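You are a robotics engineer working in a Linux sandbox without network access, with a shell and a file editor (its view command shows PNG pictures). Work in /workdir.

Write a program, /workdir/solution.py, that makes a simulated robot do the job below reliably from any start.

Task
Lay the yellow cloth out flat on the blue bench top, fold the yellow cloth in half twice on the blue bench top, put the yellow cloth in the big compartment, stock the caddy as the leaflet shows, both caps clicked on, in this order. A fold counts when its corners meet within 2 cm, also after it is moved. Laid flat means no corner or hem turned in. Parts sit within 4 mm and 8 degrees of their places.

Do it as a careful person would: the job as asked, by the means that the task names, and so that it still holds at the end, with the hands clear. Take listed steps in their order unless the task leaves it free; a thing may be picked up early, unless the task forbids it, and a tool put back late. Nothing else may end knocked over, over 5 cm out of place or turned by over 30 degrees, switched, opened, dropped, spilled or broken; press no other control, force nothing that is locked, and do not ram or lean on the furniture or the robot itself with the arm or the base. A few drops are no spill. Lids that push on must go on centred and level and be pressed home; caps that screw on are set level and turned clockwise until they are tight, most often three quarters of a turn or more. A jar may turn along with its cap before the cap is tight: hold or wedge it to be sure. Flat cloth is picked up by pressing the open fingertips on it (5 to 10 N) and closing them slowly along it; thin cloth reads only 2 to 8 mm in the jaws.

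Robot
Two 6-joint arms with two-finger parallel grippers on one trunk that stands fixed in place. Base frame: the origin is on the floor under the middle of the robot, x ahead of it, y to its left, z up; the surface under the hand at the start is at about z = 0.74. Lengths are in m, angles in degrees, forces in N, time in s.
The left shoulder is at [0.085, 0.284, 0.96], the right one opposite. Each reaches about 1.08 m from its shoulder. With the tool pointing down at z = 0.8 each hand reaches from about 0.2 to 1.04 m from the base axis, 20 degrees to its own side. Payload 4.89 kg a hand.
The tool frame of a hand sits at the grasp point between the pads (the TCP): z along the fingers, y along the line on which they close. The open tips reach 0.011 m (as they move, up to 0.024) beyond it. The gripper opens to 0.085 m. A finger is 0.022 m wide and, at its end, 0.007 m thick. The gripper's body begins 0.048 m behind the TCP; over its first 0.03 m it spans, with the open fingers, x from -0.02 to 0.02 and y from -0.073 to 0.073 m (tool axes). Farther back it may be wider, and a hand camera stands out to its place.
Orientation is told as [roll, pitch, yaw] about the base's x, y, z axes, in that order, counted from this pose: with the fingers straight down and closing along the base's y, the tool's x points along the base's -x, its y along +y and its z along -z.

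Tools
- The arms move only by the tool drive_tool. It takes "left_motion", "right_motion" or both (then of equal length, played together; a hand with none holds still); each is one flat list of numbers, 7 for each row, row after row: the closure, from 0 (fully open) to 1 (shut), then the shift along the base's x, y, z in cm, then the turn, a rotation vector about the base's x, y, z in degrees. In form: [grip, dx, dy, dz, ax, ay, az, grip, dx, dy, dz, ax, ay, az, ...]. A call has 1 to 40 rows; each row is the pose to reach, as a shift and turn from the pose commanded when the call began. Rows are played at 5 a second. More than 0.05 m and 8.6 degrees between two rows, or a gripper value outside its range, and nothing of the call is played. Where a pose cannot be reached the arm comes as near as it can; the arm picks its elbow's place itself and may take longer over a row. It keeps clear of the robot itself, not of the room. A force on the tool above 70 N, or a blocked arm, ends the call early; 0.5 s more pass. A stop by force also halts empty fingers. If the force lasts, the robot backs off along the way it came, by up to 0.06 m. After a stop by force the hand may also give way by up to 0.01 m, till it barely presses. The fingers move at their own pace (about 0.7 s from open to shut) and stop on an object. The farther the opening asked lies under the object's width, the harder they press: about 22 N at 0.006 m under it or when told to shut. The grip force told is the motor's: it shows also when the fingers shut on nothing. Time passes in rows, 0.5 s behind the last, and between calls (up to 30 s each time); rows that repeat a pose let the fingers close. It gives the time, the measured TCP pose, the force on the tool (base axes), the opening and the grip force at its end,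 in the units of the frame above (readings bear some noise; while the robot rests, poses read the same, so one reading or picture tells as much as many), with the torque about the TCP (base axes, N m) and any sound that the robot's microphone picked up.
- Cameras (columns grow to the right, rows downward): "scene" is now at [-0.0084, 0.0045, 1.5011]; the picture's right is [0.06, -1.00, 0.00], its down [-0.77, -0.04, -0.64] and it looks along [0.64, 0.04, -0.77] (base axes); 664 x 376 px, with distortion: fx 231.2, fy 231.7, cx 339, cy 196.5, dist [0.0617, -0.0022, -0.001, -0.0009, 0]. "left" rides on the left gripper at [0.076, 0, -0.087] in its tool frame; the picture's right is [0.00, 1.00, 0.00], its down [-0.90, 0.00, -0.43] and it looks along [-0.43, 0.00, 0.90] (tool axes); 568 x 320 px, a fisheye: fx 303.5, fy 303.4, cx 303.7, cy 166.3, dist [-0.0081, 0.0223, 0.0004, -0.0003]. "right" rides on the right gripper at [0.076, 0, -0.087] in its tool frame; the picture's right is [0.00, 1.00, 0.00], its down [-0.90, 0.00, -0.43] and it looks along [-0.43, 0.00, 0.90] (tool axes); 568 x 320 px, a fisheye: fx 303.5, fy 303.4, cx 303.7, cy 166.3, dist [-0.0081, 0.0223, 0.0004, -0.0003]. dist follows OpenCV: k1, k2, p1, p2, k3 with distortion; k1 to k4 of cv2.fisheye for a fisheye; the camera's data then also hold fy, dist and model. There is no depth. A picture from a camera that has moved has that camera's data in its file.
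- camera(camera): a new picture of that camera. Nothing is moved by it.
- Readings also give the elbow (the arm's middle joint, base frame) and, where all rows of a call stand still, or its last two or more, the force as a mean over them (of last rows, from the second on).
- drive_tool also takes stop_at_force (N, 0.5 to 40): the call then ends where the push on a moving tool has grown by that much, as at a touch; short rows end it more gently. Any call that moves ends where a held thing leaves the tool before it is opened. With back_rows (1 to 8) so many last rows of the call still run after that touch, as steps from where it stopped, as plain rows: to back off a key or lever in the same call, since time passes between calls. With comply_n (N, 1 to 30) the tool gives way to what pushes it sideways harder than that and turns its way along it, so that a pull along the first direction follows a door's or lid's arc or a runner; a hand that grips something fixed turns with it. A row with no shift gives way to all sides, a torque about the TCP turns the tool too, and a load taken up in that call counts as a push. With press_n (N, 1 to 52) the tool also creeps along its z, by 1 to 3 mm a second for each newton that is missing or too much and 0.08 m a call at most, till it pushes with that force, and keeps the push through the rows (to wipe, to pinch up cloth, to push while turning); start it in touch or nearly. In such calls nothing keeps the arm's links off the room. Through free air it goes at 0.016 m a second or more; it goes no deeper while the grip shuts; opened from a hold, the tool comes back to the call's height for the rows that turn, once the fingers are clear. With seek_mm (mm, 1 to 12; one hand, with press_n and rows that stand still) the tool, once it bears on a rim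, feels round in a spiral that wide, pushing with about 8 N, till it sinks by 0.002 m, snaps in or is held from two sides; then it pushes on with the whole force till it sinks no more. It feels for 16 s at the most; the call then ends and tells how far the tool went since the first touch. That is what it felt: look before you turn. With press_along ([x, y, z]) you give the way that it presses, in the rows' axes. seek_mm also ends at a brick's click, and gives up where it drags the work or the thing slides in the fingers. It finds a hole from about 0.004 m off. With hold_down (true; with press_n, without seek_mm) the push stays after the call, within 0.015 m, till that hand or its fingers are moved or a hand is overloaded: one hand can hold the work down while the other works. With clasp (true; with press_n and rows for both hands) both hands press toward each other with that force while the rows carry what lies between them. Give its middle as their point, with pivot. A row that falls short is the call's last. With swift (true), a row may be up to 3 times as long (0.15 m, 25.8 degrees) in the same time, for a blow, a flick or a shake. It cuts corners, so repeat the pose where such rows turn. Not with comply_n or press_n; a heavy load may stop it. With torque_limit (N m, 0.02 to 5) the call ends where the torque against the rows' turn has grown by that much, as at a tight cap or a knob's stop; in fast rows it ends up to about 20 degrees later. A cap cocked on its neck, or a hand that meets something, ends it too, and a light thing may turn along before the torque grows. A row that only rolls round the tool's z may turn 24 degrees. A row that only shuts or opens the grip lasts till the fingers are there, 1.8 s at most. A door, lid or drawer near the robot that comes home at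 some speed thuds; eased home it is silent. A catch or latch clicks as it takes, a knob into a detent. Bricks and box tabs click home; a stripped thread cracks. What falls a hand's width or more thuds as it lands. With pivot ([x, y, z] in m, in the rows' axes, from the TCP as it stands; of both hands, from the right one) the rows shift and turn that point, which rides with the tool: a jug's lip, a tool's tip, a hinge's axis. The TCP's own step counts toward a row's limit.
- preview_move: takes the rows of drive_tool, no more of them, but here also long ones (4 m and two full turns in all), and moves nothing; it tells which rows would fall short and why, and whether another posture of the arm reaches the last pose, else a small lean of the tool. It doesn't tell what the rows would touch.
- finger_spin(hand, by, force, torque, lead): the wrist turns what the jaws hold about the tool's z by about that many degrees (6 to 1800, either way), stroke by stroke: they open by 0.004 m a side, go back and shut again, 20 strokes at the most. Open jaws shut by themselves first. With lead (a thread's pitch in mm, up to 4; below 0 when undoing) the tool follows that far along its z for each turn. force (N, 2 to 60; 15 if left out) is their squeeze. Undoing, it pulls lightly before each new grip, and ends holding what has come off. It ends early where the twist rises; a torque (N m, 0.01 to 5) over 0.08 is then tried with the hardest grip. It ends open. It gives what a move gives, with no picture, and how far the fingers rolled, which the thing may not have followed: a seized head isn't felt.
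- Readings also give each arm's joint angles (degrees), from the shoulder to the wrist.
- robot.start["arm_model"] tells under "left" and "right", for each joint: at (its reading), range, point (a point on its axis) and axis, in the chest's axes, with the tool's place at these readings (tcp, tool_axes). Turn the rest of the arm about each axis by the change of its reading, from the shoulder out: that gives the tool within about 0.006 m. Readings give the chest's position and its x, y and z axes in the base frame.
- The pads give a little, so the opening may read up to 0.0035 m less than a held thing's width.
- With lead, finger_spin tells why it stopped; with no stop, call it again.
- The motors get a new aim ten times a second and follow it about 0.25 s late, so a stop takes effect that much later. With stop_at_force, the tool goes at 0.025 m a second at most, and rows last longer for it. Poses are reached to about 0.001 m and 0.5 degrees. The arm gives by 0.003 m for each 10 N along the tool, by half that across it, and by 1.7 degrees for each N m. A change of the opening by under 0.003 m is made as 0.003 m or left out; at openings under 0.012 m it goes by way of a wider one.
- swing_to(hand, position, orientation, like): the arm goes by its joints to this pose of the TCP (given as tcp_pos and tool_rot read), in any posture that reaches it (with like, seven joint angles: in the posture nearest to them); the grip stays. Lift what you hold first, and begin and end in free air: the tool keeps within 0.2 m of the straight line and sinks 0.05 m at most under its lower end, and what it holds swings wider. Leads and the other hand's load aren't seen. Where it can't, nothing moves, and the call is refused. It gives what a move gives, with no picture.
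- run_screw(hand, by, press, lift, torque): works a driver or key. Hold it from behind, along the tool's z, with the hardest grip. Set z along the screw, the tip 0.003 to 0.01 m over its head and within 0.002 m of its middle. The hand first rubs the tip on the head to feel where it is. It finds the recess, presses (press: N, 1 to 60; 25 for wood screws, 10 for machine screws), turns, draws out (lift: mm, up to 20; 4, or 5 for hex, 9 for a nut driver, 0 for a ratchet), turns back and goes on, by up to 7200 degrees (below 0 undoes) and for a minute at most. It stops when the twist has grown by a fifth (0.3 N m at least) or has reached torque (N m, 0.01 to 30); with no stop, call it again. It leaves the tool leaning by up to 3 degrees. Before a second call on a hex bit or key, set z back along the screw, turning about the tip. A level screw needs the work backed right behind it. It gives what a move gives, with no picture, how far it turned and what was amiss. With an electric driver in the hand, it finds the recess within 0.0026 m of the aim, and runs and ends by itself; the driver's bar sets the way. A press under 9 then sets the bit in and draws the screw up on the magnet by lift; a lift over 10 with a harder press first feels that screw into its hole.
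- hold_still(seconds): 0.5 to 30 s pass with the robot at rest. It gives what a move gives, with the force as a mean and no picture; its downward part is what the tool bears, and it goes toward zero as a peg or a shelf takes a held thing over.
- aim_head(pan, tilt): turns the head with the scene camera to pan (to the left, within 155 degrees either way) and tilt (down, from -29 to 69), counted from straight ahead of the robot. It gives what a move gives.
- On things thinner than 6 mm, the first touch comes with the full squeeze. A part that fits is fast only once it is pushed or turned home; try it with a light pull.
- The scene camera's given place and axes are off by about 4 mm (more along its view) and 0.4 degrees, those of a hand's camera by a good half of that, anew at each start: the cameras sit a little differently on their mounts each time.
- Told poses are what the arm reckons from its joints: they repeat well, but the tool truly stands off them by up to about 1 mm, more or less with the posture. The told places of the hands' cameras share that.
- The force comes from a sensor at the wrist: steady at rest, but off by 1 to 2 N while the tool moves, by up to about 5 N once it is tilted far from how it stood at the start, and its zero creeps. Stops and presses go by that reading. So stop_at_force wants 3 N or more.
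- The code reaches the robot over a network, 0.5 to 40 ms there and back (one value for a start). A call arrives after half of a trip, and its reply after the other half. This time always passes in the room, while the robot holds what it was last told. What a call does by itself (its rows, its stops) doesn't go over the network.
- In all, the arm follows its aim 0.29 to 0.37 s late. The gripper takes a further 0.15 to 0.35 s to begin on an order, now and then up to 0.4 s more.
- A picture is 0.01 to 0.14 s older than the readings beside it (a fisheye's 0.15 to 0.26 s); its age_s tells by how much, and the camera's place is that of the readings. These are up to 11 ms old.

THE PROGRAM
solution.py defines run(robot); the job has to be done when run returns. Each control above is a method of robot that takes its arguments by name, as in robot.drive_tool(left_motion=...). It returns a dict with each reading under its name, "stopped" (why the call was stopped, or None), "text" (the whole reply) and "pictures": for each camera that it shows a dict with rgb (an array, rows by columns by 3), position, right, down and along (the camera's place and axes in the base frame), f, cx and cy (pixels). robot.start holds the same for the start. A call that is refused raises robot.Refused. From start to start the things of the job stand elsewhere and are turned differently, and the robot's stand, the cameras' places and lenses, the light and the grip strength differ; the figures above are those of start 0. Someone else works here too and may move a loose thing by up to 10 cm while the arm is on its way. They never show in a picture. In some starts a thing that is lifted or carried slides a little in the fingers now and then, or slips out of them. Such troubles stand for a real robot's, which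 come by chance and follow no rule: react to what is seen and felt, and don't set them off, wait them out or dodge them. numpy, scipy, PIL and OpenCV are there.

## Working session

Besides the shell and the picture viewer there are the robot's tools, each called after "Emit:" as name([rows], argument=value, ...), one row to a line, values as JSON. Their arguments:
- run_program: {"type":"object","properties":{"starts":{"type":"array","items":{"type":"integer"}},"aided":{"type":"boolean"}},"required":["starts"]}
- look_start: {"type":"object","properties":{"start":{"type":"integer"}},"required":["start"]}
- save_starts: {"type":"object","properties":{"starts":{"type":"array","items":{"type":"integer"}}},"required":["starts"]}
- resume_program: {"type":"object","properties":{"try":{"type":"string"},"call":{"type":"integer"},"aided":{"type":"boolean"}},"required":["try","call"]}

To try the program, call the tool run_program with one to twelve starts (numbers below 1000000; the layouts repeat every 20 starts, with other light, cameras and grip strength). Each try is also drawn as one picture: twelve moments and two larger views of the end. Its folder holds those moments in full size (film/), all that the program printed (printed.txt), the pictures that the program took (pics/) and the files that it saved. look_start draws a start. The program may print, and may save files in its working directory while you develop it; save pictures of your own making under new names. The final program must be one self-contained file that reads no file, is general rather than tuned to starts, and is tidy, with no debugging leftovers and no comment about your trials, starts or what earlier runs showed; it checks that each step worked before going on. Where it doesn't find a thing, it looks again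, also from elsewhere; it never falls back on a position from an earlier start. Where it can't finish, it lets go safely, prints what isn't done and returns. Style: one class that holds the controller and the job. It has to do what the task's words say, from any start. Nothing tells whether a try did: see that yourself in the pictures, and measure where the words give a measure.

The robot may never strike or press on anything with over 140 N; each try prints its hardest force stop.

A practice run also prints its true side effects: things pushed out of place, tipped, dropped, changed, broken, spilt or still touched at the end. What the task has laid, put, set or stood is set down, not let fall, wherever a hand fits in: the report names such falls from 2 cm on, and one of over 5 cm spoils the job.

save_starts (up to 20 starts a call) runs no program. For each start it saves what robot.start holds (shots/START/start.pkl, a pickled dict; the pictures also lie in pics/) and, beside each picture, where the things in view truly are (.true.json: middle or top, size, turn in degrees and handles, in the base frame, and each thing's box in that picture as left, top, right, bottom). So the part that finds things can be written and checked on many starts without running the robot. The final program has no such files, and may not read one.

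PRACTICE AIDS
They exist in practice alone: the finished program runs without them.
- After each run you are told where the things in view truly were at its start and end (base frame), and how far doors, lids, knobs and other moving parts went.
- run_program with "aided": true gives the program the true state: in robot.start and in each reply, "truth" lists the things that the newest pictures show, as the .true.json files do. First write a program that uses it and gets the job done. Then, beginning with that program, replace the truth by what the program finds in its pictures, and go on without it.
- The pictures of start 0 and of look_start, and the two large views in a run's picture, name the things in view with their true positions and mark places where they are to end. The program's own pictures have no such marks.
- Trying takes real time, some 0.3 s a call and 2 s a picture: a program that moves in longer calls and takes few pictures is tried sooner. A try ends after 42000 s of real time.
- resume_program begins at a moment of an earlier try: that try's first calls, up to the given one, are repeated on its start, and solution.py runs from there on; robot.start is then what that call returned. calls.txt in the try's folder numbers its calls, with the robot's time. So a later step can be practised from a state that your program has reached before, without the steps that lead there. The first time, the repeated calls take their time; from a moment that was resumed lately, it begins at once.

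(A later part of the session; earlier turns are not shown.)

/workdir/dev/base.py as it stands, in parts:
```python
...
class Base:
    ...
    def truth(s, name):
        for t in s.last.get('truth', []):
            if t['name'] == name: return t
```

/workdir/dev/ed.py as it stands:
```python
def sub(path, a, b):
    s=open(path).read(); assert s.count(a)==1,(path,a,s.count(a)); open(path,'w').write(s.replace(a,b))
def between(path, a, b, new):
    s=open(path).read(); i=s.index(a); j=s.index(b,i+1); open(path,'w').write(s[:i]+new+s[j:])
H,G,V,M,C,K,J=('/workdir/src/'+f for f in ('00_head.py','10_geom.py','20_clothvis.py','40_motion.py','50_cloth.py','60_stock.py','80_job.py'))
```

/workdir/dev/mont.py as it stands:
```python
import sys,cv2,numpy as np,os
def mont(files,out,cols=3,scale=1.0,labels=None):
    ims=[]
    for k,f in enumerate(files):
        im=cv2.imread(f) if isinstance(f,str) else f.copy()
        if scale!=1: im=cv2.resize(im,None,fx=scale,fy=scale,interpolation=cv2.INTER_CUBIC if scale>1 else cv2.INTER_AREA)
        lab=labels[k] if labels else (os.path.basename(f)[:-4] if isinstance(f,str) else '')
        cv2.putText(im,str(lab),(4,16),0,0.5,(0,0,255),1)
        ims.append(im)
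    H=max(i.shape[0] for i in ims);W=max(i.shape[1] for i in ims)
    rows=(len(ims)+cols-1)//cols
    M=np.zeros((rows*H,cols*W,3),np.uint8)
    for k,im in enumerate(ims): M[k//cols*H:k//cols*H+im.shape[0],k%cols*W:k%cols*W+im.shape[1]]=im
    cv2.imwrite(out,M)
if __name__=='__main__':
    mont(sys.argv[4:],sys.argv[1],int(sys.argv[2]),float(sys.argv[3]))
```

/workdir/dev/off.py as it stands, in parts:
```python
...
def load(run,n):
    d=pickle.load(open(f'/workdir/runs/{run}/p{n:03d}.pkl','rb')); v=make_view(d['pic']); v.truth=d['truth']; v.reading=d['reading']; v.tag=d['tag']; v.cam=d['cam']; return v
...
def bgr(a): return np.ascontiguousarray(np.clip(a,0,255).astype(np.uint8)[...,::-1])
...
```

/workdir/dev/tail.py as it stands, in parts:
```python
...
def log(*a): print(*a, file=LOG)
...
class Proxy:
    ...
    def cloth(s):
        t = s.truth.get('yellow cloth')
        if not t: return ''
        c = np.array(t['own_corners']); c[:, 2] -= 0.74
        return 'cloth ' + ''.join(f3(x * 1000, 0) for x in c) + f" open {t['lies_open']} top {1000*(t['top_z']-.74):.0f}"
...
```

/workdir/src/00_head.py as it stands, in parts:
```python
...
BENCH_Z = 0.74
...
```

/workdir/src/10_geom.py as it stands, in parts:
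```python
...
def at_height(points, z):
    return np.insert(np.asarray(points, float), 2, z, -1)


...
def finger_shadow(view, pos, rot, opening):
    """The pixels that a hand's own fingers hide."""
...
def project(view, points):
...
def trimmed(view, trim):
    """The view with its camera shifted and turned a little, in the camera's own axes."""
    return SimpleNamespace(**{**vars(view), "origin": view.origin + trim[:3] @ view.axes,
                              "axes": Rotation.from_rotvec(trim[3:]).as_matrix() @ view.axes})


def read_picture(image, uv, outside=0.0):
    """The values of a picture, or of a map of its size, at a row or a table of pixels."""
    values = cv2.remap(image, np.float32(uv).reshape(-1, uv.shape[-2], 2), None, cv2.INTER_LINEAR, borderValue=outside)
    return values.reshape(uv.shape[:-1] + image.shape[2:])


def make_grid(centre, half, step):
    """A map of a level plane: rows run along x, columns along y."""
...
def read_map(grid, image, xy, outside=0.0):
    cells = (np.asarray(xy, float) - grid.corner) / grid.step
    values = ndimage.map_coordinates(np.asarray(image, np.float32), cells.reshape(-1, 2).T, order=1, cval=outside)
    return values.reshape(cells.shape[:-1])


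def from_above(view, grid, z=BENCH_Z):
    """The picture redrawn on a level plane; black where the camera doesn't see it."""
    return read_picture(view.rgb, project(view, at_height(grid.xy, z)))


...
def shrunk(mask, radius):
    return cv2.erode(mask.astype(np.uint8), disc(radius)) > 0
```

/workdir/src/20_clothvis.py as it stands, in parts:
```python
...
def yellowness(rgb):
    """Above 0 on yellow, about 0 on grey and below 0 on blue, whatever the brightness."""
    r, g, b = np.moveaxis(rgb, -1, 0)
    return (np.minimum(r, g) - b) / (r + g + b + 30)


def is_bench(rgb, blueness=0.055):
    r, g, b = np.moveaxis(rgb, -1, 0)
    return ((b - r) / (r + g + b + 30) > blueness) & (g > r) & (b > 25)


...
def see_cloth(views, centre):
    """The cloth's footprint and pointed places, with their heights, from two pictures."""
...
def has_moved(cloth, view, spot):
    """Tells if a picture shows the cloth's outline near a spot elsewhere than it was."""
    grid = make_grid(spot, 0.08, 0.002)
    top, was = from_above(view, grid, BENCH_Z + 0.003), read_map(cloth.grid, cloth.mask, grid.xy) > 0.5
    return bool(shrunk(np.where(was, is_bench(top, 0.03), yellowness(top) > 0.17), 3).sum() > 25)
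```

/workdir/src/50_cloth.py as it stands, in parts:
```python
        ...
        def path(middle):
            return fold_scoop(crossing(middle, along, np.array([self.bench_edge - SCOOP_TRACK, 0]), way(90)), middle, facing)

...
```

```bash
cd /workdir && cat dev/off.py dev/tail.py dev/common.py dev/x35.py dev/x34.py; cat dev/e21.py; ls runs/062_start120 | head -30
```

```text
import sys,glob,pickle,os,importlib.util,numpy as np,cv2
sys.path.insert(0,'/workdir/dev')
from mont import mont
src=''.join(open(f).read() for f in sorted(glob.glob('/workdir/src/*.py')))
exec(compile(src,'src','exec'))
def load(run,n):
    d=pickle.load(open(f'/workdir/runs/{run}/p{n:03d}.pkl','rb')); v=make_view(d['pic']); v.truth=d['truth']; v.reading=d['reading']; v.tag=d['tag']; v.cam=d['cam']; return v
def nums(run): return [int(os.path.basename(f)[1:-4]) for f in sorted(glob.glob(f'/workdir/runs/{run}/p[0-9]*.pkl'))]
def bgr(a): return np.ascontiguousarray(np.clip(a,0,255).astype(np.uint8)[...,::-1])
def f3(v,n=3): return '['+' '.join(f'{x:.{n}f}' for x in np.ravel(v))+']'
TN={'tube cap':'swab tube cap'}
def true_pose(v,name):
    t=v.truth.get(TN.get(name,name))
    if t is None or t['tilt']>5: return None
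    return xyz(t['centre'],t['foot_top_z'][0]),UP
RUNS18=sorted(os.path.basename(d) for d in glob.glob('/workdir/runs/018_*'))
SPOTS=np.array([(0.1,0.03),(0.1,0.0),(0.1,0.06),(0.1,-0.025),(0.06,-0.035),(0.14,-0.035),(0.06,0.028),(0.14,0.028)])
_W={}
def prep(run,n):
    if run not in _W:
        V=[load(run,k) for k in ((2,4,6,8) if run<'019' else [n for n in nums(run)[:14] if 'calibrate' in load(run,n).tag and load(run,n).cam=='left'])]
        f,trim,_=fit_caddy(V,spot_caddy(V[1],(0.62,0.15),0.3),list(HOLES),0.008,True)
        _W[run]=(f,trim,np.median([[np.median(read_picture(v.rgb[...,k],project(trimmed(v,trim),np.insert(placed(f,SPOTS),2,INSERT_TOP,1)))) for k in range(3)] for v in V],0))
    f,trim,white=_W[run]; v=trimmed(load(run,n),trim); r=v.reading
    v.pos,v.rot,v.gap=np.array(r['left_tcp_pos']),Rotation.from_euler('xyz',r['left_tool_rot'],degrees=True),r['left_finger_gap']
    v.valid=np.float32(~finger_shadow(v,v.pos,v.rot,v.gap))
    return study(v,white)


# ================= DEV ONLY =================
import os, time, sys, pickle, traceback
START = int(os.getcwd().split('start')[-1]) if 'start' in os.getcwd() else 0
LOG = open('log.txt', 'w', buffering=1) if 'runs' in os.getcwd() else sys.stdout
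def log(*a): print(*a, file=LOG)
def f3(v, n=3): return '[' + ' '.join(f'{x:.{n}f}' for x in np.ravel(v)) + ']'
class Proxy:
    def __init__(s, r):
        s.r = r; s.start = r.start; s.Refused = r.Refused; s.n = 0; s.truth = {}; s.keep(r.start); s.t0 = time.time(); s.npic = 0; s.last = None; s.lc = ''; s.show = True
    def keep(s, rep):
        for t in rep.get('truth', []) or []: s.truth[t['name']] = t
    def cloth(s):
        t = s.truth.get('yellow cloth')
        if not t: return ''
        c = np.array(t['own_corners']); c[:, 2] -= 0.74
        return 'cloth ' + ''.join(f3(x * 1000, 0) for x in c) + f" open {t['lies_open']} top {1000*(t['top_z']-.74):.0f}"
    def __getattr__(s, name):
        def call(**kw):
            rep = getattr(s.r, name)(**kw); s.n += 1; s.keep(rep)
            who = sys._getframe(1); names = []
            while who:
                if who.f_code.co_name not in ('drive', 'follow', 'move', 'run', '<module>', 'look', '<listcomp>', '<genexpr>', 'exp', 'g', 'travel', 'carry') and 'solution' in who.f_code.co_filename: names.append(who.f_code.co_name)
                who = who.f_back
            tag = '<'.join(names[:2])
            if name == 'camera':
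                s.npic += 1
                pickle.dump(dict(pic=rep['pictures'][kw['camera']], cam=kw['camera'], truth=dict(s.truth), tag=tag, reading=getattr(s,'last',None)), open(f'p{s.n:03d}.pkl', 'wb'))
                log(f'#{s.n} camera {kw["camera"]} {tag}')
            elif 't' in rep:
                s.last = {k: v for k, v in rep.items() if k not in ('pictures', 'truth', 'text')}
                hs = [h for h in HANDS if h + '_motion' in kw or kw.get('hand') == h] or list(HANDS)
                extra = [f'{k}: {str(v)[:110]}' for k, v in rep.items() if k not in s.start and k not in ('truth', 'pictures') and 'joints allow' not in k and 'mean force' not in k]
                log(f'#{s.n} t{rep["t"]} {tag}', *[f'{h[0].upper()}{f3(rep[h+"_tcp_pos"],4)}{f3(rep[h+"_tool_rot"],0)} F{f3(rep[h+"_wrist_force"],1)} T{f3(rep[h+"_ft_torque"],2)} g{1000*rep[h+"_finger_gap"]:.1f}/{rep[h+"_grasp_force"]:.0f}' for h in hs],
                    ('STOP ' + rep['stopped'][:90]) if rep['stopped'] else '', *extra)
                c = s.cloth()
                if c != getattr(s, 'lc', '') and getattr(s,'show',True): log('      ', c)
                s.lc = c
            return rep
        return call
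def run(robot):
    p = Proxy(robot); job = CaddyJob(p)
    try: exp(job, p)
    except Exception: log(traceback.format_exc()); print(traceback.format_exc()[-90:])
    log('wall', round(time.time() - p.t0))
RUN = int(os.path.basename(os.getcwd())[:3]) if 'runs' in os.getcwd() else 0
def corners(p): return np.array(p.truth['yellow cloth']['own_corners'])
def pinch2(j, G, opening, press=7, slow=0, h=0.83):
    j.travel({k:(xyz(at,BENCH_Z+TIP+0.015),yawed(y),closure(opening)) for k,(at,y) in G.items()},h)
    j.follow({k:(xyz(at,BENCH_Z+TIP+0.003-0.011*(opening/0.085)**2.5),) for k,(at,y) in G.items()},step=0.005)
    seq=[opening,opening]+(list(np.arange(opening-slow,0.0135,-slow)) if slow else [])+[0,0]
    j.drive({k:[(closure(o),j.pos[k],j.rot[k]) for o in seq] for k in G},press_n=press)
TN={'tube cap':'swab tube cap'}
def st(p,n):
    t=p.truth.get(TN.get(n,n))
    return f"{n}: {f3(np.array(t['centre'])*1000,0)} z{t['foot_top_z']} tilt {t['tilt']}" if t else n+' ?'
def spy(name, fmt=lambda r: ''):
    f=globals()[name]
    def g(*a,**k):
        t0=time.process_time(); r=f(*a,**k); log('   ..',name,fmt(r),'%.1fs'%(time.process_time()-t0)); return r
    globals()[name]=g
def spym(j,name,fmt=str):
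    f=getattr(j,name)
    def g(*a,**k):
        r=f(*a,**k); log('  >',name,*[x for x in a if isinstance(x,str)],'->',fmt(r)); return r
    setattr(j,name,g)
def spread(p):
    if 'yellow cloth' not in p.truth: return ''
    C=corners(p); D=np.linalg.norm(C[:,None]-C[None],axis=-1); return f3(D[np.triu_indices(4,1)]*1000,0)+' z'+f3((C[:,2]-.74)*1000,0)+' open %.2f'%p.truth['yellow cloth']['lies_open']
def near(p,q):
    if 'yellow cloth' not in p.truth: return f3(q*1000,0)
    d=np.linalg.norm(corners(p)[:,:2]-q,axis=1); return 'c%d+%.0f'%(d.argmin(),d.min()*1000)
def watch(j,p):
    def sv(c):
        if c is None: return None
        q=c.quad
        return '%.2f '%c.spread+('' if q is None else f3(q.sides*1000,0)+' wavy %.1f blunt %.1f '%(q.wavy*1000,q.blunt.max()*1000))+'| '+spread(p)
    spym(j,'survey_cloth',sv)
    spym(j,'choose_hold',lambda r:r and ' '.join(near(p,g[0])+'(%.0f)'%yaw_of(r[1][h]) for h,g in r[0].items())+(' whole' if r[3] else '')+(' far' if r[2][0]>0 else ' near'))
    spym(j,'pinch',lambda r:f'{r} {j.gap("left")*1000:.1f} {j.gap("right")*1000:.1f}')
    spym(j,'pull_taut',lambda r:'%.3f'%dist(j.tip_of('left'),j.tip_of('right')))
    spym(j,'lay_down',lambda r:f'{r} {j.gap("left")*1000:.1f} {j.gap("right")*1000:.1f}')
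    spym(j,'choose_zone',lambda r:f3(j.zone)+' edge %.3f'%j.bench_edge)
    for n in ('shake_out','fold_once','fold_again','stow','lower_in','in_place','click_on','put_back','find_parts','carry_over','calibrate','find_caddy'): spym(j,n)
    for n in ('pick_up','take_aim'): spym(j,n,lambda r:None if r is None else f3(r*1000,1))
    spy('fit_caddy',lambda r:f3(r[0],4)+f3(r[1]*1000,1)+'%.2f'%r[2]); spy('has_moved',str)
def restore(j,run):
    L=open(f'/workdir/runs/{run}/log.txt').read().split('\n'); import re
    fits=[[np.array(x.split(),float) for x in re.findall(r'\[([^\]]*)\]',l)] for l in L if '.. fit_caddy' in l]
    j.caddy=fits[1][0]; j.trim={'left':fits[1][1]/1000,'right':fits[2][1]/1000}
    j.zone=np.array([l for l in L if 'choose_zone ->' in l][0].split('[')[1].split(']')[0].split(),float); j.free[:]=True; j.bench_edge=float([l for l in L if 'choose_zone ->' in l][0].split()[-1])
def cs(p): return ''.join(f3((c-[0,0,.74])*1000,0) for c in corners(p))
def p_edge(run): return pickle.load(open(f'/workdir/runs/{run}/p034.pkl','rb'))['truth']['blue bench top']['top'][0]-0.392
def tips(j): return ' tips '+''.join(f3(j.tip_of(h)*1000-[0,0,740],0) for h in HANDS)
def mx(p): return ' max %.0f'%(1000*np.linalg.norm(corners(p)[:,None]-corners(p),axis=-1).max())
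def watch2(j,p,pics=True):
    G=lambda:f'{j.gap("left")*1e3:.1f} {j.gap("right")*1e3:.1f} '
    spym(j,'feel_edge',lambda r:'RES edge %.1f'%(1000*(j.bench_edge-p.truth['blue bench top']['top'][0]+.39)) if 'blue bench top' in p.truth else j.bench_edge)
    spym(j,'can_follow'); spy('drift_seen',lambda r:f3(r*1000,1)); sc=j.scoop; ol=j.open_and_leave; ca=j.carry
    def scoop(hem):
        log('RES hem',f3(hem*1000,0),'over',f3(np.sort(j.bench_edge-corners(p)[:,0])[2:]*1000,0)); r=sc(hem); log('RES scoop',r,G(),cs(p),tips(j))
        if pics: j.look('right')
        return r
    def leave(hands,o,on=(0,0)):
        if np.any(on) or j.tip_of('left')[1]>j.zone[1]+.3: log('RES held',G(),cs(p),mx(p),tips(j))
        if pics and np.any(on) and on[1]<-.01: j.look('left'); j.look('right')
        return ol(hands,o,on)
    def carry(*a,**k):
        if sys._getframe(1).f_code.co_name in('fold_again','stow'):
            log('RES lift',G(),cs(p),tips(j))
            if pics: j.look('left')
        return ca(*a,**k)
    j.scoop=scoop; j.open_and_leave=leave; j.carry=carry
def exp(j, p):
    p.show=False; watch(j,p); watch2(j,p,False)
    spym(j,'slide_out',lambda r:'RES '+('None' if r is None else f3(r*1000,0))+cs(p)); spym(j,'take_by_fold',lambda r:'RES %.1f '%(j.gap('left')*1e3)+cs(p))
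    wo=j.work_on
    def work(c,step,*a):
        r=wo(c,step,*a); log('RES',r is not None,cs(p),mx(p)); return r
    j.work_on=work; sk=j.stock
    def stock(n):
        r=sk(n); log('RES',r,st(p,n)); return r
    j.stock=stock; lf=j.lay_flat
    def lay():
        r=lf(); log('RES flat' if r else 'RES notflat',spread(p)); return r
    j.lay_flat=lay; ch=j.choose_hold
    def hold(*a):
        if time.time()-p.t0>5000: raise SystemError('too long')
        return ch(*a)
    j.choose_hold=hold
    j.run()
def exp(j, p):
    p.show=False; restore(j,'051_start%d'%START); watch(j,p); watch2(j,p); spym(j,'slide_out',lambda r:'RES '+f3(r*1000,0)+cs(p)); spym(j,'take_by_fold',lambda r:'RES %.1f '%(j.gap('left')*1e3)+cs(p))
    log('RES before',cs(p),mx(p)); C=corners(p); top=C[C[:,2].argmax(),:2]; inw=unit(j.zone*0+[1,1.2])
    j.park('left')
    for k,(d,secs) in enumerate(((.008,2),(.008,25),(.022,25))):
        j.travel({'right':(*tips_at('right',xyz(top+d*inw,BENCH_Z+.04),yawed(0)),1.0)},.85)
        j.follow({'right':tips_at('right',xyz(top+d*inw,BENCH_Z+.006),yawed(0))},step=.006)
        j.drive({'right':[(1.0,j.pos['right'],j.rot['right'])]*4},press_n=8,press_along=[0,0,-1],hold_down=True)
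        j.reading=p.hold_still(seconds=secs); j.look('right'); log('RES pressed',cs(p),f3(j.force('right'),1))
        j.move('right',j.pos['right']+.05*UP,step=.01); j.look('right'); log('RES after',d,secs,cs(p),mx(p))
    j.cloth_at=np.array([j.bench_edge+.07,j.zone[1]-.1]),.2; c=j.survey_cloth()
    j.stow(c); c=j.survey_cloth(); log('RES',j.is_stowed(c),cs(p),mx(p))
# offline: how well do the hand cameras show where the bottom half's end has gone?
exec(open('/workdir/dev/off.py').read())
import re
def pts(l): return np.array([x.split() for x in re.findall(r'\[([^\]]*)\]',l)],float)
for d in sorted(sum((glob.glob(f'/workdir/runs/{r}_*') for r in sys.argv[1:]),[])):
    run=os.path.basename(d); L=open(d+'/log.txt').read().split('\n')
    fits=[[np.array(x.split(),float) for x in re.findall(r'\[([^\]]*)\]',l)] for l in L if '.. fit_caddy' in l]; trim={'left':fits[1][1]/1000,'right':fits[2][1]/1000}
    sv=[]; hp=[]
    def V(n):
        v=load(run,n); v=trimmed(v,trim[v.cam]); r=v.reading; h=v.cam
        v.valid=np.float32(~finger_shadow(v,np.array(r[h+'_tcp_pos']),Rotation.from_euler('xyz',r[h+'_tool_rot'],degrees=True),r[h+'_finger_gap'])); return v
    for l in L:
        if 'camera right view_cloth' in l: sv.append(int(l.split()[0][1:]))
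        if 'camera' in l and 'leave<fold_again' in l: hp.append(int(l.split()[0][1:]))
        if len(hp)==2:
            vs=[V(n) for n in sv[-2:]]; C0=np.array(vs[1].truth['yellow cloth']['own_corners']); cloth=see_cloth(vs,C0[:,:2].mean(0))
            vl,vr=map(V,hp); hp=[]; C=np.array(vr.truth['yellow cloth']['own_corners']); B=np.argsort(C0[:,1])[:2]
            crease=corners_from(cloth,way(90))[[0,3]]; outward=unit(crease[0]-crease[1]); near=across(outward)
            g=[reach_of(cloth,crease.mean(0)+i*near,-outward,.008) for i in (.016,.105,.125)]
            side=reach_of(cloth,crease[1]+.018*outward+.02*near,-near,.004)
            dl=(end_seen(vl,g[0],-outward)-g[0])@outward; dr=[(end_seen(vr,x,-outward)-x)@outward for x in g[1:]]; dn=(end_seen(vl,side,-near)-side)@near
            s2=[reach_of(cloth,g[2]+k*outward,near,.004) for k in (.012,.018,.024)]; dn=[dn]+[(end_seen(vr,x,near)-x)@near for x in s2]
            dB=(C[B]-C0[B]).mean(0)[:2]
            print(run[9:].rjust(3),'true %5.1f %5.1f'%(1000*dB@outward,1000*dB@near),'| seen L %5.1f R %5.1f %5.1f  near %5.1f | %5.1f %5.1f %5.1f'%tuple(1000*np.r_[dl,dr,dn]),'| B vs side %.1f %.1f'%tuple(1000*(C0[B,:2]-s2[1])@near),'z',f3(1000*(C[B,2]-.74),0))
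calls.txt
film
film.png
log.txt
p002.pkl
p003.pkl
p005.pkl
p007.pkl
p009.pkl
p011.pkl
p013.pkl
p015.pkl
p017.pkl
p019.pkl
p021.pkl
p023.pkl
p025.pkl
p027.pkl
p029.pkl
p031.pkl
p033.pkl
p036.pkl
p038.pkl
p040.pkl
p042.pkl
p044.pkl
p063.pkl
p065.pkl
p083.pkl
p085.pkl
```

```bash
cd /workdir && grep -n -B3 -A6 "has_moved True" runs/062_start120/log.txt | cut -c1-260 | head -50; cat > dev/e22.py <<'E'
exec(open('/workdir/dev/off.py').read())
import re
run='062_start120'; L=open(f'/workdir/runs/{run}/log.txt').read().split('\n')
fits=[[np.array(x.split(),float) for x in re.findall(r'\[([^\]]*)\]',l)] for l in L if '.. fit_caddy' in l]; trim={'left':fits[1][1]/1000,'right':fits[2][1]/1000}
def V(n):
    v=load(run,n); v=trimmed(v,trim[v.cam]); r=v.reading; h=v.cam
    v.valid=np.float32(~finger_shadow(v,np.array(r[h+'_tcp_pos']),Rotation.from_euler('xyz',r[h+'_tool_rot'],degrees=True),r[h+'_finger_gap'])); return v
sv=[int(l.split()[0][1:]) for l in L if 'camera right view_cloth' in l]; sv=[n for n in sv if n<110][-2:]
vs=[V(n) for n in sv]; C0=np.array(vs[1].truth['yellow cloth']['own_corners']); cloth=see_cloth(vs,C0[:,:2].mean(0))
v=V(110); spot=np.array(v.reading['left_tcp_pos'])[:2]
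grid=make_grid(spot,0.08,0.002); top,was=from_above(v,grid,BENCH_Z+.003),read_map(cloth.grid,cloth.mask,grid.xy)>.5
d=np.where(was,is_bench(top,.03),yellowness(top)>.17)
big=lambda a:cv2.resize(a,(320,320),interpolation=cv2.INTER_NEAREST)
g=lambda m:big(np.dstack([np.uint8(m)*255]*3))
cv2.imwrite('tmp/a.png',np.hstack([bgr(v.rgb),big(bgr(top)),g(was),g(d)]))
print(top[d&was].mean(0) if (d&was).any() else None, top[d&~was].mean(0) if (d&~was).any() else None, top[~was&~d].mean(0))
E
python3 dev/e22.py
```

```text
134-#108 t239.3 pinch<fold_once L[0.6121 -0.0286 0.7793][-0 -0 -90] F[0.8 -0.2 -0.1] T[0.02 0.12 0.00] g45.1/0 R[0.6119 -0.2914 0.7789][-0 0 -90] F[0.0 -0.5 0.7] T[0.06 0.01 0.00] g45.1/0 
135-#109 t240.5 pinch<fold_once L[0.6123 -0.0286 0.7678][-0 -0 -90] F[0.2 0.1 0.6] T[-0.03 0.04 0.01] g45.1/0 R[0.6118 -0.2915 0.7675][-0 0 -90] F[0.0 -0.2 0.4] T[0.02 0.00 -0.01] g45.1/0 
136-#110 camera left pinch<fold_once
137:   .. has_moved True 0.0s
138-#111 t241.4 pinch<fold_once L[0.6125 -0.0288 0.7745][-0 -0 -90] F[1.3 0.0 -0.5] T[-0.01 0.17 0.00] g45.1/0 R[0.6119 -0.2913 0.7738][0 0 -90] F[0.2 -0.7 0.1] T[0.09 0.02 -0.02] g45.1/0 
139-#112 t242.7 open_and_leave<leave L[0.6125 -0.0288 0.7745][-0 -0 -90] F[1.0 0.2 -0.3] T[-0.02 0.13 0.01] g40.3/0 R[0.6119 -0.2913 0.7739][0 0 -90] F[-0.2 -0.4 0.1] T[0.04 -0.03 -0.02] g40.3/0 
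140-#113 t244.3 open_and_leave<leave L[0.6121 -0.0286 0.8341][-0 -0 -90] F[0.3 0.0 -0.7] T[0.00 0.03 -0.01] g40.3/0 R[0.6117 -0.2912 0.8333][0 0 -90] F[0.1 -0.8 -0.7] T[0.11 0.02 -0.03] g40.3/0 
141-  > pinch -> False 40.3 40.3
142-  > fold_once -> None
143-#114 t248.1 view_cloth<survey_cloth L[0.4500 0.2897 1.0501][-0 -0 0] F[1.0 -0.1 0.2] T[0.01 0.14 0.00] g85.1/0 R[0.5356 -0.2915 1.1015][0 25 -90] F[-0.6 -0.3 -1.0] T[0.12 -0.05 -0.04] g85.1/0 
--
149-#119 t255.9 pinch<fold_once L[0.6121 -0.0289 0.7794][0 -0 -90] F[0.6 0.7 0.5] T[-0.10 0.09 0.00] g45.1/0 R[0.6111 -0.2910 0.7789][0 -0 -90] F[0.1 -0.9 0.9] T[0.14 0.02 -0.01] g45.1/0 
150-#120 t257.2 pinch<fold_once L[0.6119 -0.0288 0.7681][0 -0 -90] F[0.4 -0.4 0.4] T[0.06 0.05 0.00] g45.1/0 R[0.6109 -0.2908 0.7677][0 -0 -90] F[-0.1 -0.7 0.5] T[0.10 -0.02 0.00] g45.1/0 
151-#121 camera left pinch<fold_once
152:   .. has_moved True 0.0s
153-#122 t258.1 pinch<fold_once L[0.6118 -0.0289 0.7742][0 -0 -90] F[0.1 0.3 -0.5] T[-0.06 0.01 -0.01] g45.1/0 R[0.6110 -0.2909 0.7741][0 -0 -90] F[0.3 -0.9 0.0] T[0.12 0.06 -0.02] g45.1/0 
154-#123 t259.3 open_and_leave<leave L[0.6119 -0.0289 0.7743][0 -0 -90] F[0.0 0.3 -0.6] T[-0.05 -0.01 0.01] g40.3/0 R[0.6110 -0.2909 0.7741][0 -0 -90] F[0.4 -0.5 -0.2] T[0.06 0.07 -0.02] g40.3/0 
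155-#124 t261.0 open_and_leave<leave L[0.6118 -0.0286 0.8346][0 -0 -90] F[0.7 0.1 -0.4] T[-0.01 0.10 -0.02] g40.3/0 R[0.6110 -0.2910 0.8337][0 -0 -90] F[0.0 -0.6 -0.1] T[0.09 0.01 -0.02] g40.3/0 
156-  > pinch -> False 40.3 40.3
157-  > fold_once -> None
158-#125 t264.8 view_cloth<survey_cloth L[0.4496 0.2894 1.0501][-0 -0 0] F[0.9 0.2 -0.2] T[-0.04 0.12 0.00] g84.8/0 R[0.5388 -0.2901 1.0955][0 25 -90] F[-0.7 -0.1 -0.5] T[0.08 -0.06 -0.05] g84.8/0 
--
164-#130 t272.6 pinch<fold_once L[0.6122 -0.0285 0.7798][-0 -0 -90] F[0.1 0.0 0.1] T[-0.01 0.01 0.00] g44.8/0 R[0.6111 -0.2910 0.7789][0 -0 -90] F[-0.1 -0.9 0.5] T[0.13 -0.01 -0.01] g44.8/0 
165-#131 t273.8 pinch<fold_once L[0.6122 -0.0286 0.7683][-0 -0 -90] F[0.1 0.3 0.2] T[-0.05 0.02 0.01] g44.8/0 R[0.6109 -0.2910 0.7682][0 -0 -90] F[0.2 -0.3 0.7] T[0.04 0.03 0.00] g44.8/0 
166-#132 camera left pinch<fold_once
167:   .. has_moved True 0.0s
168-#133 t274.7 pinch<fold_once L[0.6122 -0.0286 0.7745][-0 -0 -90] F[0.8 -0.1 -0.1] T[0.01 0.08 -0.01] g44.8/0 R[0.6111 -0.2911 0.7733][0 -0 -90] F[0.3 -0.7 -0.3] T[0.11 0.04 -0.02] g44.8/0 
169-#134 t275.8 open_and_leave<leave L[0.6124 -0.0284 0.7740][-0 -0 -90] F[0.4 -0.1 0.3] T[0.02 0.05 -0.02] g40.0/0 R[0.6111 -0.2911 0.7734][0 -0 -90] F[0.4 -0.6 0.1] T[0.09 0.06 -0.02] g40.0/0 
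170-#135 t277.4 open_and_leave<leave L[0.6118 -0.0282 0.8347][-0 -0 -90] F[0.0 0.0 -0.5] T[-0.01 -0.01 0.00] g40.0/0 R[0.6106 -0.2909 0.8331][0 -0 -90] F[0.2 -0.5 -0.7] T[0.08 0.04 -0.03] g40.0/0 
171-  > pinch -> False 40.0 40.0
172-  > fold_once -> None
173-#136 t281.3 view_cloth<survey_cloth L[0.4498 0.2897 1.0502][-0 0 0] F[-0.6 0.2 -0.2] T[-0.05 -0.11 -0.01] g84.8/0 R[0.5359 -0.2913 1.1022][0 25 -90] F[-1.1 -0.5 -0.9] T[0.14 -0.12 -0.08] g85.1/0 
--
179-#141 t289.1 pinch<fold_once L[0.6121 -0.0280 0.7790][0 -0 -90] F[0.4 -0.1 0.5] T[0.03 0.06 0.00] g44.8/0 R[0.6110 -0.2914 0.7781][0 0 -90] F[0.1 -0.2 0.4] T[0.03 0.03 -0.01] g45.1/0 
180-#142 t290.3 pinch<fold_once L[0.6122 -0.0284 0.7680][0 -0 -90] F[0.4 0.1 1.0] T[-0.03 0.05 0.00] g44.8/0 R[0.6112 -0.2916 0.7673][0 0 -90] F[0.0 -0.7 0.1] T[0.10 0.00 0.00] g45.1/0 
181-#143 camera left pinch<fold_once
182:   .. has_moved True 0.0s
183-#144 t291.2 pinch<fold_once L[0.6121 -0.0282 0.7745][0 -0 -90] F[0.0 0.8 -0.4] T[-0.12 0.00 0.00] g44.8/0 R[0.6115 -0.2915 0.7741][0 0 -90] F[0.4 -0.7 -0.4] T[0.10 0.07 -0.02] g45.1/0 
184-#145 t292.5 open_and_leave<leave L[0.6121 -0.0282 0.7746][0 -0 -90] F[0.0 0.4 -0.3] T[-0.06 0.00 0.00] g40.0/0 R[0.6114 -0.2915 0.7741][0 0 -90] F[0.3 -0.6 -0.4] T[0.10 0.04 -0.02] g40.0/0 
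185-#146 t294.1 open_and_leave<leave L[0.6123 -0.0282 0.8341][0 -0 -90] F[0.6 -0.3 -0.8] T[0.03 0.08 0.00] g40.0/0 R[0.6111 -0.2915 0.8333][0 0 -90] F[0.1 -0.6 -0.6] T[0.08 0.02 -0.02] g40.0/0 
186-  > pinch -> False 40.0 40.0
187-  > fold_once -> None
188-#147 t298.0 view_cloth<survey_cloth L[0.4498 0.2897 1.0498][-0 0 0] F[0.3 0.1 -0.8] T[-0.02 0.02 -0.01] g85.1/0 R[0.5391 -0.2899 1.0954][0 25 -90] F[-1.1 -0.4 -1.0] T[0.14 -0.11 -0.08] g85.1/0 
--
201-#156 t311.1 pinch<fold_once L[0.6120 -0.0286 0.7797][-0 -0 -90] F[0.7 0.7 0.4] T[-0.11 0.10 0.00] g45.1/0 R[0.6108 -0.2908 0.7784][0 -0 -90] F[-0.2 -0.4 0.4] T[0.05 -0.02 0.00] g45.1/0 
202-#157 t312.3 pinch<fold_once L[0.6117 -0.0285 0.7681][-0 -0 -90] F[-0.3 0.1 0.0] T[-0.02 -0.05 -0.02] g45.1/0 R[0.6109 -0.2909 0.7678][0 -0 -90] F[0.2 -0.3 0.0] T[0.05 0.02 0.00] g45.1/0 
203-#158 camera left pinch<fold_once
204:   .. has_moved True 0.0s
205-#159 t313.2 pinch<fold_once L[0.6119 -0.0285 0.7743][-0 -0 -90] F[-0.5 -0.1 -0.4] T[0.00 -0.07 -0.01] g45.1/0 R[0.6111 -0.2911 0.7736][0 -0 -90] F[0.2 -0.7 -0.2] T[0.09 0.05 -0.02] g45.1/0 
206-#160 t314.4 open_and_leave<leave L[0.6119 -0.0285 0.7744][-0 -0 -90] F[-0.4 0.5 -0.3] T[-0.07 -0.07 0.00] g40.3/0 R[0.6111 -0.2911 0.7740][0 -0 -90] F[0.2 -0.4 -0.3] T[0.06 0.03 -0.03] g40.3/0 
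[47.816467 50.565605 56.552563] [224.52069 211.80026  93.74354] [150.299   175.47534 201.20601]
```

View /workdir/tmp/a.png

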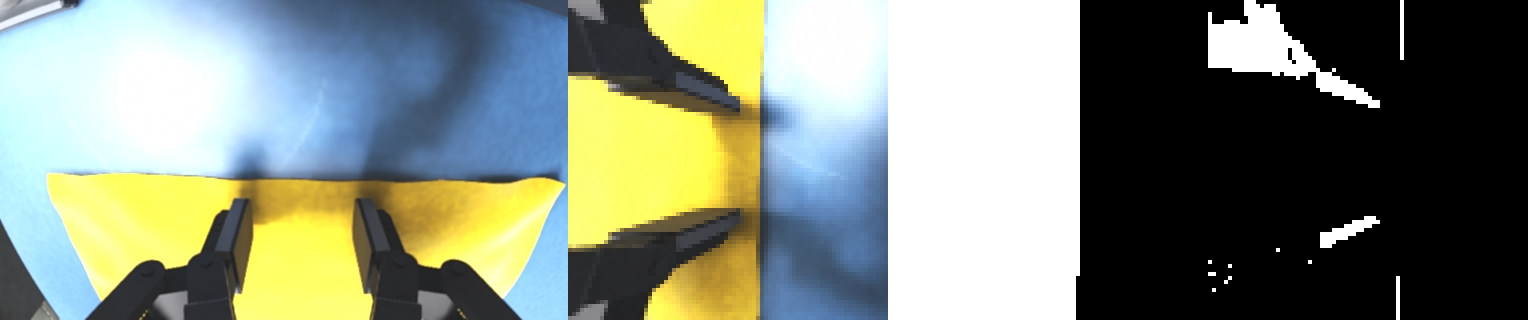

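```bash
cd /workdir && python3 - <<'E'
exec(open('/workdir/dev/ed.py').read())
sub(V,'''    return bool(shrunk(np.where(was, is_bench(top, 0.03), yellowness(top) > 0.17), 3).sum() > 25)''','''    seen = read_picture(view.valid, project(view, at_height(grid.xy, BENCH_Z + 0.003))) > 0.9
    return bool(shrunk(seen & np.where(was, is_bench(top), yellowness(top) > 0.17), 3).sum() > 25)''')
E
for s in 139 137; do echo == $s; awk '/slide_out|take_by_fold|stow|can_follow/ {f=1} f' runs/062_start$s/log.txt | awk '/RES True/ {n++} n>=2' | head -42 | cut -c1-330; done
```

```text
== 139
RES True [352 -338 1][352 -336 4][352 -342 9][352 -338 10]  max 9
#136 t325.8 slide_out<take_by_fold L[0.4194 0.6002 1.0500][-0 -0 -0] F[0.4 -0.3 0.2] T[0.06 0.05 0.00] g84.6/0 R[0.4331 -0.2623 0.8025][0 -20 101] F[-0.2 0.2 1.0] T[-0.10 0.01 0.01] g39.8/0 
  > can_follow -> True
#138 t327.7 slide_out<take_by_fold R[0.4333 -0.2624 0.7714][0 -20 101] F[0.0 0.4 0.8] T[-0.10 0.03 0.03] g39.8/0 
#139 t330.4 slide_out<take_by_fold R[0.4179 -0.2628 0.7682][-0 -20 101] F[2.1 1.0 6.3] T[-0.11 0.04 0.06] g40.2/1  right_still pressing with: 6
  > slide_out -> RES [-16 0][338 -338 1][337 -336 4][337 -342 9][338 -338 10]
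#140 t336.1 take_by_fold<stow L[0.3768 -0.1655 0.8011][-45 -0 10] F[-0.6 0.0 1.2] T[0.13 -0.14 0.02] g44.9/0  right_still pressing with: 6
#141 camera left take_by_fold<stow
   .. drift_seen [1.2 -6.1] 0.0s
#142 t342.0 take_by_fold<stow L[0.3090 -0.1901 0.7873][-46 -1 11] F[-0.1 -0.3 0.8] T[0.11 -0.10 -0.03] g44.9/0 STOP stopped in row 23 (left hand): the arm was blocked (forearm on something outside); the com right_still pressing with: 6 the left forearm leant on something, up to 101 N:  hardest press of base, trunk or arm so far:
#143 t343.9 take_by_fold<stow L[0.3012 -0.1506 0.8174][-46 -1 10] F[-0.2 -0.5 0.5] T[0.11 -0.13 -0.01] g44.9/0  right_still pressing with: 6 hardest press of base, trunk or arm so far: 99 N stops so far: 1
#144 t345.8 take_by_fold<stow R[0.4169 -0.2622 0.8163][0 -20 101] F[-0.3 0.4 0.4] T[-0.10 0.00 0.00] g39.8/0  hardest press of base, trunk or arm so far: 99 N stops so far: 1
#145 t350.6 park<take_by_fold R[0.4194 -0.6001 1.0494][0 -0 -0] F[-0.2 0.0 -0.2] T[-0.02 -0.01 0.01] g85.0/0  hardest press of base, trunk or arm so far: 99 N stops so far: 1
  > take_by_fold -> RES 44.9 [336 -338 1][336 -337 4][336 -342 9][336 -338 10]
  > stow -> None
#146 t354.7 view_cloth<survey_cloth L[0.4496 0.1982 1.0500][-0 -0 -0] F[-0.4 -0.1 0.5] T[0.03 -0.05 0.01] g84.6/0 R[0.3411 -0.3527 0.9584][0 25 -90] F[0.0 0.0 1.1] T[-0.08 0.07 0.03] g85.0/0  hardest press of base, trunk or arm so far: 99 N stops so far: 1
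#147 camera right view_cloth<survey_cloth
#148 t356.7 view_cloth<survey_cloth R[0.4463 -0.3540 0.9586][0 25 -90] F[-0.1 0.6 0.6] T[-0.14 0.06 0.01] g85.0/0  hardest press of base, trunk or arm so far: 99 N stops so far: 1
#149 camera right view_cloth<survey_cloth
  > survey_cloth -> 0.26 [152 148 150 150] wavy 1.6 blunt 3.0 | [3 9 9 7 6 4] z[1 4 9 10] open 0.26
#150 t364.0 slide_out<take_by_fold L[0.4196 0.6004 1.0502][-0 -0 0] F[0.4 0.1 0.1] T[0.01 0.04 0.01] g84.6/0 R[0.4163 -0.2625 0.8022][0 -20 100] F[-0.5 0.4 0.7] T[-0.11 -0.01 0.00] g40.2/0  hardest press of base, trunk or arm so far: 99 N stops so far: 1
  > can_follow -> True
#152 t366.0 slide_out<take_by_fold R[0.4162 -0.2625 0.7712][0 -20 100] F[0.0 0.5 0.4] T[-0.08 0.06 0.02] g40.2/0  hardest press of base, trunk or arm so far: 99 N stops so far: 1
#153 t367.9 slide_out<take_by_fold R[0.4156 -0.2627 0.7678][0 -20 100] F[1.0 1.0 6.3] T[-0.14 -0.05 0.02] g40.6/1  right_still pressing with: 6 hardest press of base, trunk or arm so far: 99 N stops so far: 1
  > slide_out -> RES [-2 0][336 -338 1][336 -337 4][336 -342 9][336 -338 10]
#154 t373.8 take_by_fold<stow L[0.3774 -0.1659 0.8015][-45 -0 10] F[-0.6 -0.1 1.6] T[0.17 -0.15 0.04] g44.9/0  right_still pressing with: 6 hardest press of base, trunk or arm so far: 99 N stops so far: 1
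#155 camera left take_by_fold<stow
   .. drift_seen [1.2 -6.5] 0.0s
#156 t379.7 take_by_fold<stow L[0.3097 -0.1888 0.7871][-45 -1 10] F[-0.4 -0.2 0.9] T[0.11 -0.14 0.01] g44.9/0 STOP stopped in row 23 (left hand): the arm was blocked (forearm on something outside); the com right_still pressing with: 6 the left forearm leant on something, up to 73 N:  hardest press of base, trunk or arm so far: 9
#157 t381.6 take_by_fold<stow L[0.3025 -0.1490 0.8170][-46 -1 10] F[-0.3 -0.4 1.6] T[0.20 -0.12 0.00] g44.9/0  right_still pressing with: 6 hardest press of base, trunk or arm so far: 99 N stops so far: 2
#158 t383.5 take_by_fold<stow R[0.4144 -0.2624 0.8165][0 -20 100] F[-0.2 -0.1 0.1] T[0.00 0.04 -0.01] g40.2/0  hardest press of base, trunk or arm so far: 99 N stops so far: 2
#159 t388.4 park<take_by_fold R[0.4197 -0.6001 1.0507][0 -0 0] F[-0.4 0.1 -0.2] T[-0.04 -0.03 0.00] g85.0/0  hardest press of base, trunk or arm so far: 99 N stops so far: 2
  > take_by_fold -> RES 44.9 [335 -338 1][334 -337 4][335 -342 9][335 -338 10]
  > stow -> None
#160 t392.5 view_cloth<survey_cloth L[0.4500 0.1982 1.0503][-0 0 0] F[-0.7 -0.3 -0.2] T[0.05 -0.10 0.00] g84.6/0 R[0.3399 -0.3523 0.9594][-0 25 -90] F[0.2 0.5 0.8] T[-0.13 0.09 0.04] g85.0/0  hardest press of base, trunk or arm so far: 99 N stops so far: 2
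#161 camera right view_cloth<survey_cloth
#162 t394.4 view_cloth<survey_cloth R[0.4467 -0.3565 0.9591][-0 25 -90] F[-0.3 1.0 0.6] T[-0.20 0.03 0.01] g85.0/0  hardest press of base, trunk or arm so far: 99 N stops so far: 2
#163 camera right view_cloth<survey_cloth
  > survey_cloth -> 0.26 [152 148 150 151] wavy 1.3 blunt 3.2 | [3 9 9 7 6 4] z[1 4 9 10] open 0.27
#164 t401.8 slide_out<take_by_fold L[0.4198 0.6000 1.0499][-0 0 0] F[-0.1 -0.6 0.6] T[0.11 -0.03 0.01] g84.6/0 R[0.4151 -0.2632 0.8030][-0 -20 100] F[-0.1 0.6 0.8] T[-0.14 0.02 0.02] g39.8/0  hardest press of base, trunk or arm so far: 99 N stops so far: 2
  > can_follow -> True
#166 t403.7 slide_out<take_by_fold R[0.4149 -0.2632 0.7723][-0 -20 100] F[0.4 0.0 1.0] T[-0.06 0.09 0.04] g39.8/0  hardest press of base, trunk or arm so far: 99 N stops so far: 2
== 137
RES True [306 -399 2][300 -396 5][303 -397 11][303 -391 1]  max 12
#116 t265.2 slide_out<take_by_fold L[0.4191 0.6002 1.0500][0 -0 0] F[0.2 0.3 0.1] T[-0.05 0.02 0.00] g85.2/0 R[0.3788 -0.3158 0.8021][-0 -20 102] F[-0.4 -0.9 1.1] T[-0.02 -0.07 -0.04] g39.6/0 
  > can_follow -> False
  > can_follow -> False
  > can_follow -> True
#120 t267.0 slide_out<take_by_fold R[0.3797 -0.3161 0.7712][-0 -20 102] F[-0.3 -0.6 0.9] T[-0.06 -0.06 -0.04] g39.6/0 
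#121 t270.2 slide_out<take_by_fold R[0.3701 -0.3405 0.7679][-0 -20 102] F[1.2 1.6 6.3] T[0.01 0.09 -0.01] g40.0/1  right_still pressing with: 6
  > slide_out -> RES [-11 -25][295 -422 2][290 -419 5][293 -420 10][293 -413 1]
#122 t276.5 take_by_fold<stow L[0.3270 -0.2450 0.8012][-45 0 12] F[-1.2 -1.5 -1.8] T[-0.05 -0.15 0.13] g45.2/0  right_still pressing with: 6
#123 camera left take_by_fold<stow
   .. drift_seen [2.5 -12.3] 0.0s
#124 t285.1 take_by_fold<stow L[0.2713 -0.2963 0.7782][-45 0 12] F[-1.4 -1.5 -1.8] T[-0.05 -0.16 0.14] g45.2/0  right_still pressing with: 6
#125 t288.3 take_by_fold<stow L[0.3327 -0.2843 0.7787][-45 0 12] F[-1.9 -2.1 -1.6] T[0.03 -0.19 0.22] g45.2/0  right_still pressing with: 6
#126 t290.7 take_by_fold<stow L[0.3303 -0.2728 0.7727][-40 -0 11] F[-0.2 -6.8 -0.8] T[-0.04 -0.10 0.04] g7.2/10  right_still pressing with: 6
#127 t292.6 take_by_fold<stow R[0.3688 -0.3411 0.8167][-0 -20 102] F[0.7 -0.2 0.4] T[-0.07 0.09 0.00] g39.6/0 
#128 t297.4 park<take_by_fold R[0.4193 -0.6007 1.0500][0 -0 0] F[0.4 0.4 1.4] T[-0.08 0.07 -0.02] g84.8/0 
  > take_by_fold -> RES 6.8 [289 -411 2][283 -408 6][281 -405 9][287 -400 1]
RES lift 6.8 84.8  [289 -411 2][283 -408 6][281 -405 9][287 -400 1]  tips [334 -286 13][420 -600 286]
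#129 t306.0 stow<work_on L[0.5903 -0.1064 0.7838][-0 0 -39] F[0.2 -1.3 0.7] T[0.14 0.04 0.01] g6.4/7 
#130 t314.0 stow<work_on L[0.5696 0.2233 0.7826][0 0 -2] F[-0.1 -0.7 1.3] T[0.06 -0.02 -0.01] g6.0/5 
RES held 6.0 84.8  [491 121 11][485 123 14][483 124 18][494 129 9]  max 15  tips [570 223 18][420 -600 286]
#131 t315.2 open_and_leave<leave L[0.5697 0.2224 0.7826][0 0 -2] F[0.0 0.1 0.3] T[0.00 -0.01 0.00] g24.0/0 
#132 t316.8 open_and_leave<leave L[0.5697 0.2224 0.8425][0 0 -2] F[0.4 -0.4 0.1] T[0.05 0.05 -0.01] g24.0/0 
  > stow -> None
#133 t321.9 view_cloth<survey_cloth L[0.4492 0.6132 1.0501][0 -0 -0] F[-0.1 -0.3 0.7] T[0.06 -0.02 0.00] g85.2/0 R[0.5137 0.0619 0.9590][0 26 -90] F[-0.2 -0.5 -0.1] T[-0.03 -0.05 -0.04] g84.8/0 
#134 camera right view_cloth<survey_cloth
#135 t323.7 view_cloth<survey_cloth R[0.6297 0.0831 0.9590][0 26 -90] F[0.1 -0.6 0.4] T[-0.05 -0.01 -0.04] g84.8/0 
#136 camera right view_cloth<survey_cloth
  > survey_cloth -> 0.28 [167 150 149 162] wavy 3.4 blunt 6.2 | [8 12 9 5 12 15] z[11 13 17 9] open 0.26
RES False [491 120 11][484 122 13][482 125 17][494 128 9]  max 15
#137 t325.8 view_cloth<survey_cloth R[0.5234 0.0827 0.9585][0 26 -90] F[0.3 -0.6 -0.2] T[-0.01 0.03 0.00] g84.8/0 
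#138 camera right view_cloth<survey_cloth
#139 t327.7 view_cloth<survey_cloth R[0.6294 0.0791 0.9590][0 26 -90] F[0.0 -0.7 0.2] T[-0.05 -0.01 -0.03] g84.8/0 
#140 camera right view_cloth<survey_cloth
  > survey_cloth -> 0.29 [168 151 150 164] wavy 3.7 blunt 5.9 | [8 12 9 5 12 15] z[11 13 17 9] open 0.26
  > choose_hold -> None
#141 t331.8 pinch<shake_out L[0.6105 0.1463 0.9109][-1 -2 -53] F[-1.3 7.2 3.9] T[-1.26 -0.22 0.02] g45.2/0  left hand out of reach, approached as far as the arm can: row 16 (row 16: the arm would meet the other arm; short by 0.035 m and 4.0 degrees)
#142 t332.6 draw_back<pinch L[0.6006 0.1648 0.9296][0 -0 -53] F[0.3 0.3 0.3] T[-0.02 0.03 -0.01] g45.2/0 
#143 t333.4 draw_back<pinch L[0.5997 0.1640 0.9103][0 0 -53] F[-0.4 -0.2 0.4] T[0.03 -0.06 0.00] g45.2/0 
#144 t334.8 draw_back<pinch L[0.5273 0.2966 0.9096][0 -0 -53] F[-0.3 -0.5 0.4] T[0.08 -0.04 0.00] g45.2/0 
#145 t335.6 draw_back<pinch R[0.6235 0.0599 0.9782][0 26 -90] F[0.3 -0.1 0.0] T[-0.09 0.02 -0.01] g84.8/0 
#146 t336.4 draw_back<pinch R[0.6232 0.0600 0.9591][0 26 -90] F[0.2 -0.7 0.1] T[0.00 0.01 -0.01] g84.8/0 
```

```bash
cd /workdir && python3 - <<'E'
import pickle,json
d=pickle.load(open('shots/0/start.pkl','rb')) if __import__('os').path.exists('shots/0/start.pkl') else None
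print(json.dumps(d['arm_model']['left']))
E
grep -n "arm_model\|def fk" -r dev/*.py | head; ls runs/062_start139/film; head -c 1500 runs/062_start139/calls.txt
```

```text
{"at": [-10.4, 18.2, 0.0, 88.74, 106.93, 90.0, -10.4], "range": [[-170.0, 170.0], [-95.0, 112.0], [0.0, 0.0], [2.0, 164.0], [-66.0, 273.0], [-170.0, 170.0], [-175.0, 175.0]], "point": [[0.06, 0.42, 0.0], [0.0849, 0.2843, 0.0], [0.0849, 0.2843, 0.0], [0.1918, 0.4371, 0.4037], [0.5607, 0.5047, 0.2895], [0.5836, 0.3798, 0.2895], [0.6819, 0.3979, 0.1895]], "axis": [[0.0, 0.0, -1.0], [-0.1805, 0.9836, 0.0], [0.0, 0.0, 0.0], [-0.1805, 0.9836, 0.0], [0.1805, -0.9836, 0.0], [0.9836, 0.1805, -0.0002], [0.0002, 0.0001, 1.0]], "slides": [false, false, false, false, false, false, false], "tcp": [0.6819, 0.3979, 0.0474], "tool_axes": [[-1.0, 0.0001, 0.0002], [0.0001, 1.0, -0.0001], [-0.0002, -0.0001, -1.0]]}
00_0s.png
01_17s.png
02_55s.png
03_87s.png
04_143s.png
05_180s.png
06_255s.png
07_326s.png
08_449s.png
09_559s.png
10_738s.png
11_790s.png
1 4.3 s drive_tool
2 4.4 s camera
3 4.5 s camera
4 9.2 s drive_tool
5 9.2 s camera
6 11.3 s drive_tool
7 11.3 s camera
8 13.3 s drive_tool
9 13.4 s camera
10 17.3 s drive_tool
11 17.3 s camera
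12 23.3 s drive_tool
13 23.3 s camera
14 27.3 s drive_tool
15 27.3 s camera
16 30.0 s drive_tool
17 30.1 s camera
18 32.8 s drive_tool
19 32.8 s camera
20 35.4 s drive_tool
21 35.5 s camera
22 38.1 s drive_tool
23 38.1 s camera
24 43.9 s drive_tool
25 49.3 s drive_tool
26 49.4 s camera
27 52.5 s drive_tool
28 52.5 s camera
29 55.1 s drive_tool
30 55.1 s camera
31 58.9 s drive_tool
32 59.0 s camera
33 60.9 s drive_tool
34 61.0 s camera
35 65.5 s drive_tool
36 67.4 s drive_tool
37 70.6 s drive_tool
38 72.3 s drive_tool
39 72.4 s preview_move
40 77.9 s drive_tool
41 79.0 s drive_tool
42 80.2 s drive_tool
43 87.3 s drive_tool
44 88.6 s drive_tool
45 92.5 s drive_tool
46 101.5 s drive_tool
47 102.4 s drive_tool
48 102.5 s preview_move
49 104.4 s drive_tool
50 112.2 s drive_tool
51 114.4 s drive_tool
52 116.1 s drive_tool
53 122.4 s drive_tool
54 122.4 s camera
55 124.9 s drive_tool
56 125.0 s camera
57 125.3 s preview_move
58 131.8 s drive_tool
59 132.9 s drive_tool
60 134.2 s drive_tool
61 136.7 s drive_tool
62 137.9 s drive_tool
63 142.6 s drive_tool
64 144.6 s drive_tool
65 145.5 s drive_tool
66 146.4 s drive_tool
67 152.1 s drive_tool
68 153.8 s drive_tool
69 155.5 s drive_tool
70 157.6 s drive_tool
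71 159.8 s drive_tool
72 161.3 s drive_tool
73 167.6 s drive_tool
74 167.7 s camera
75 17
```

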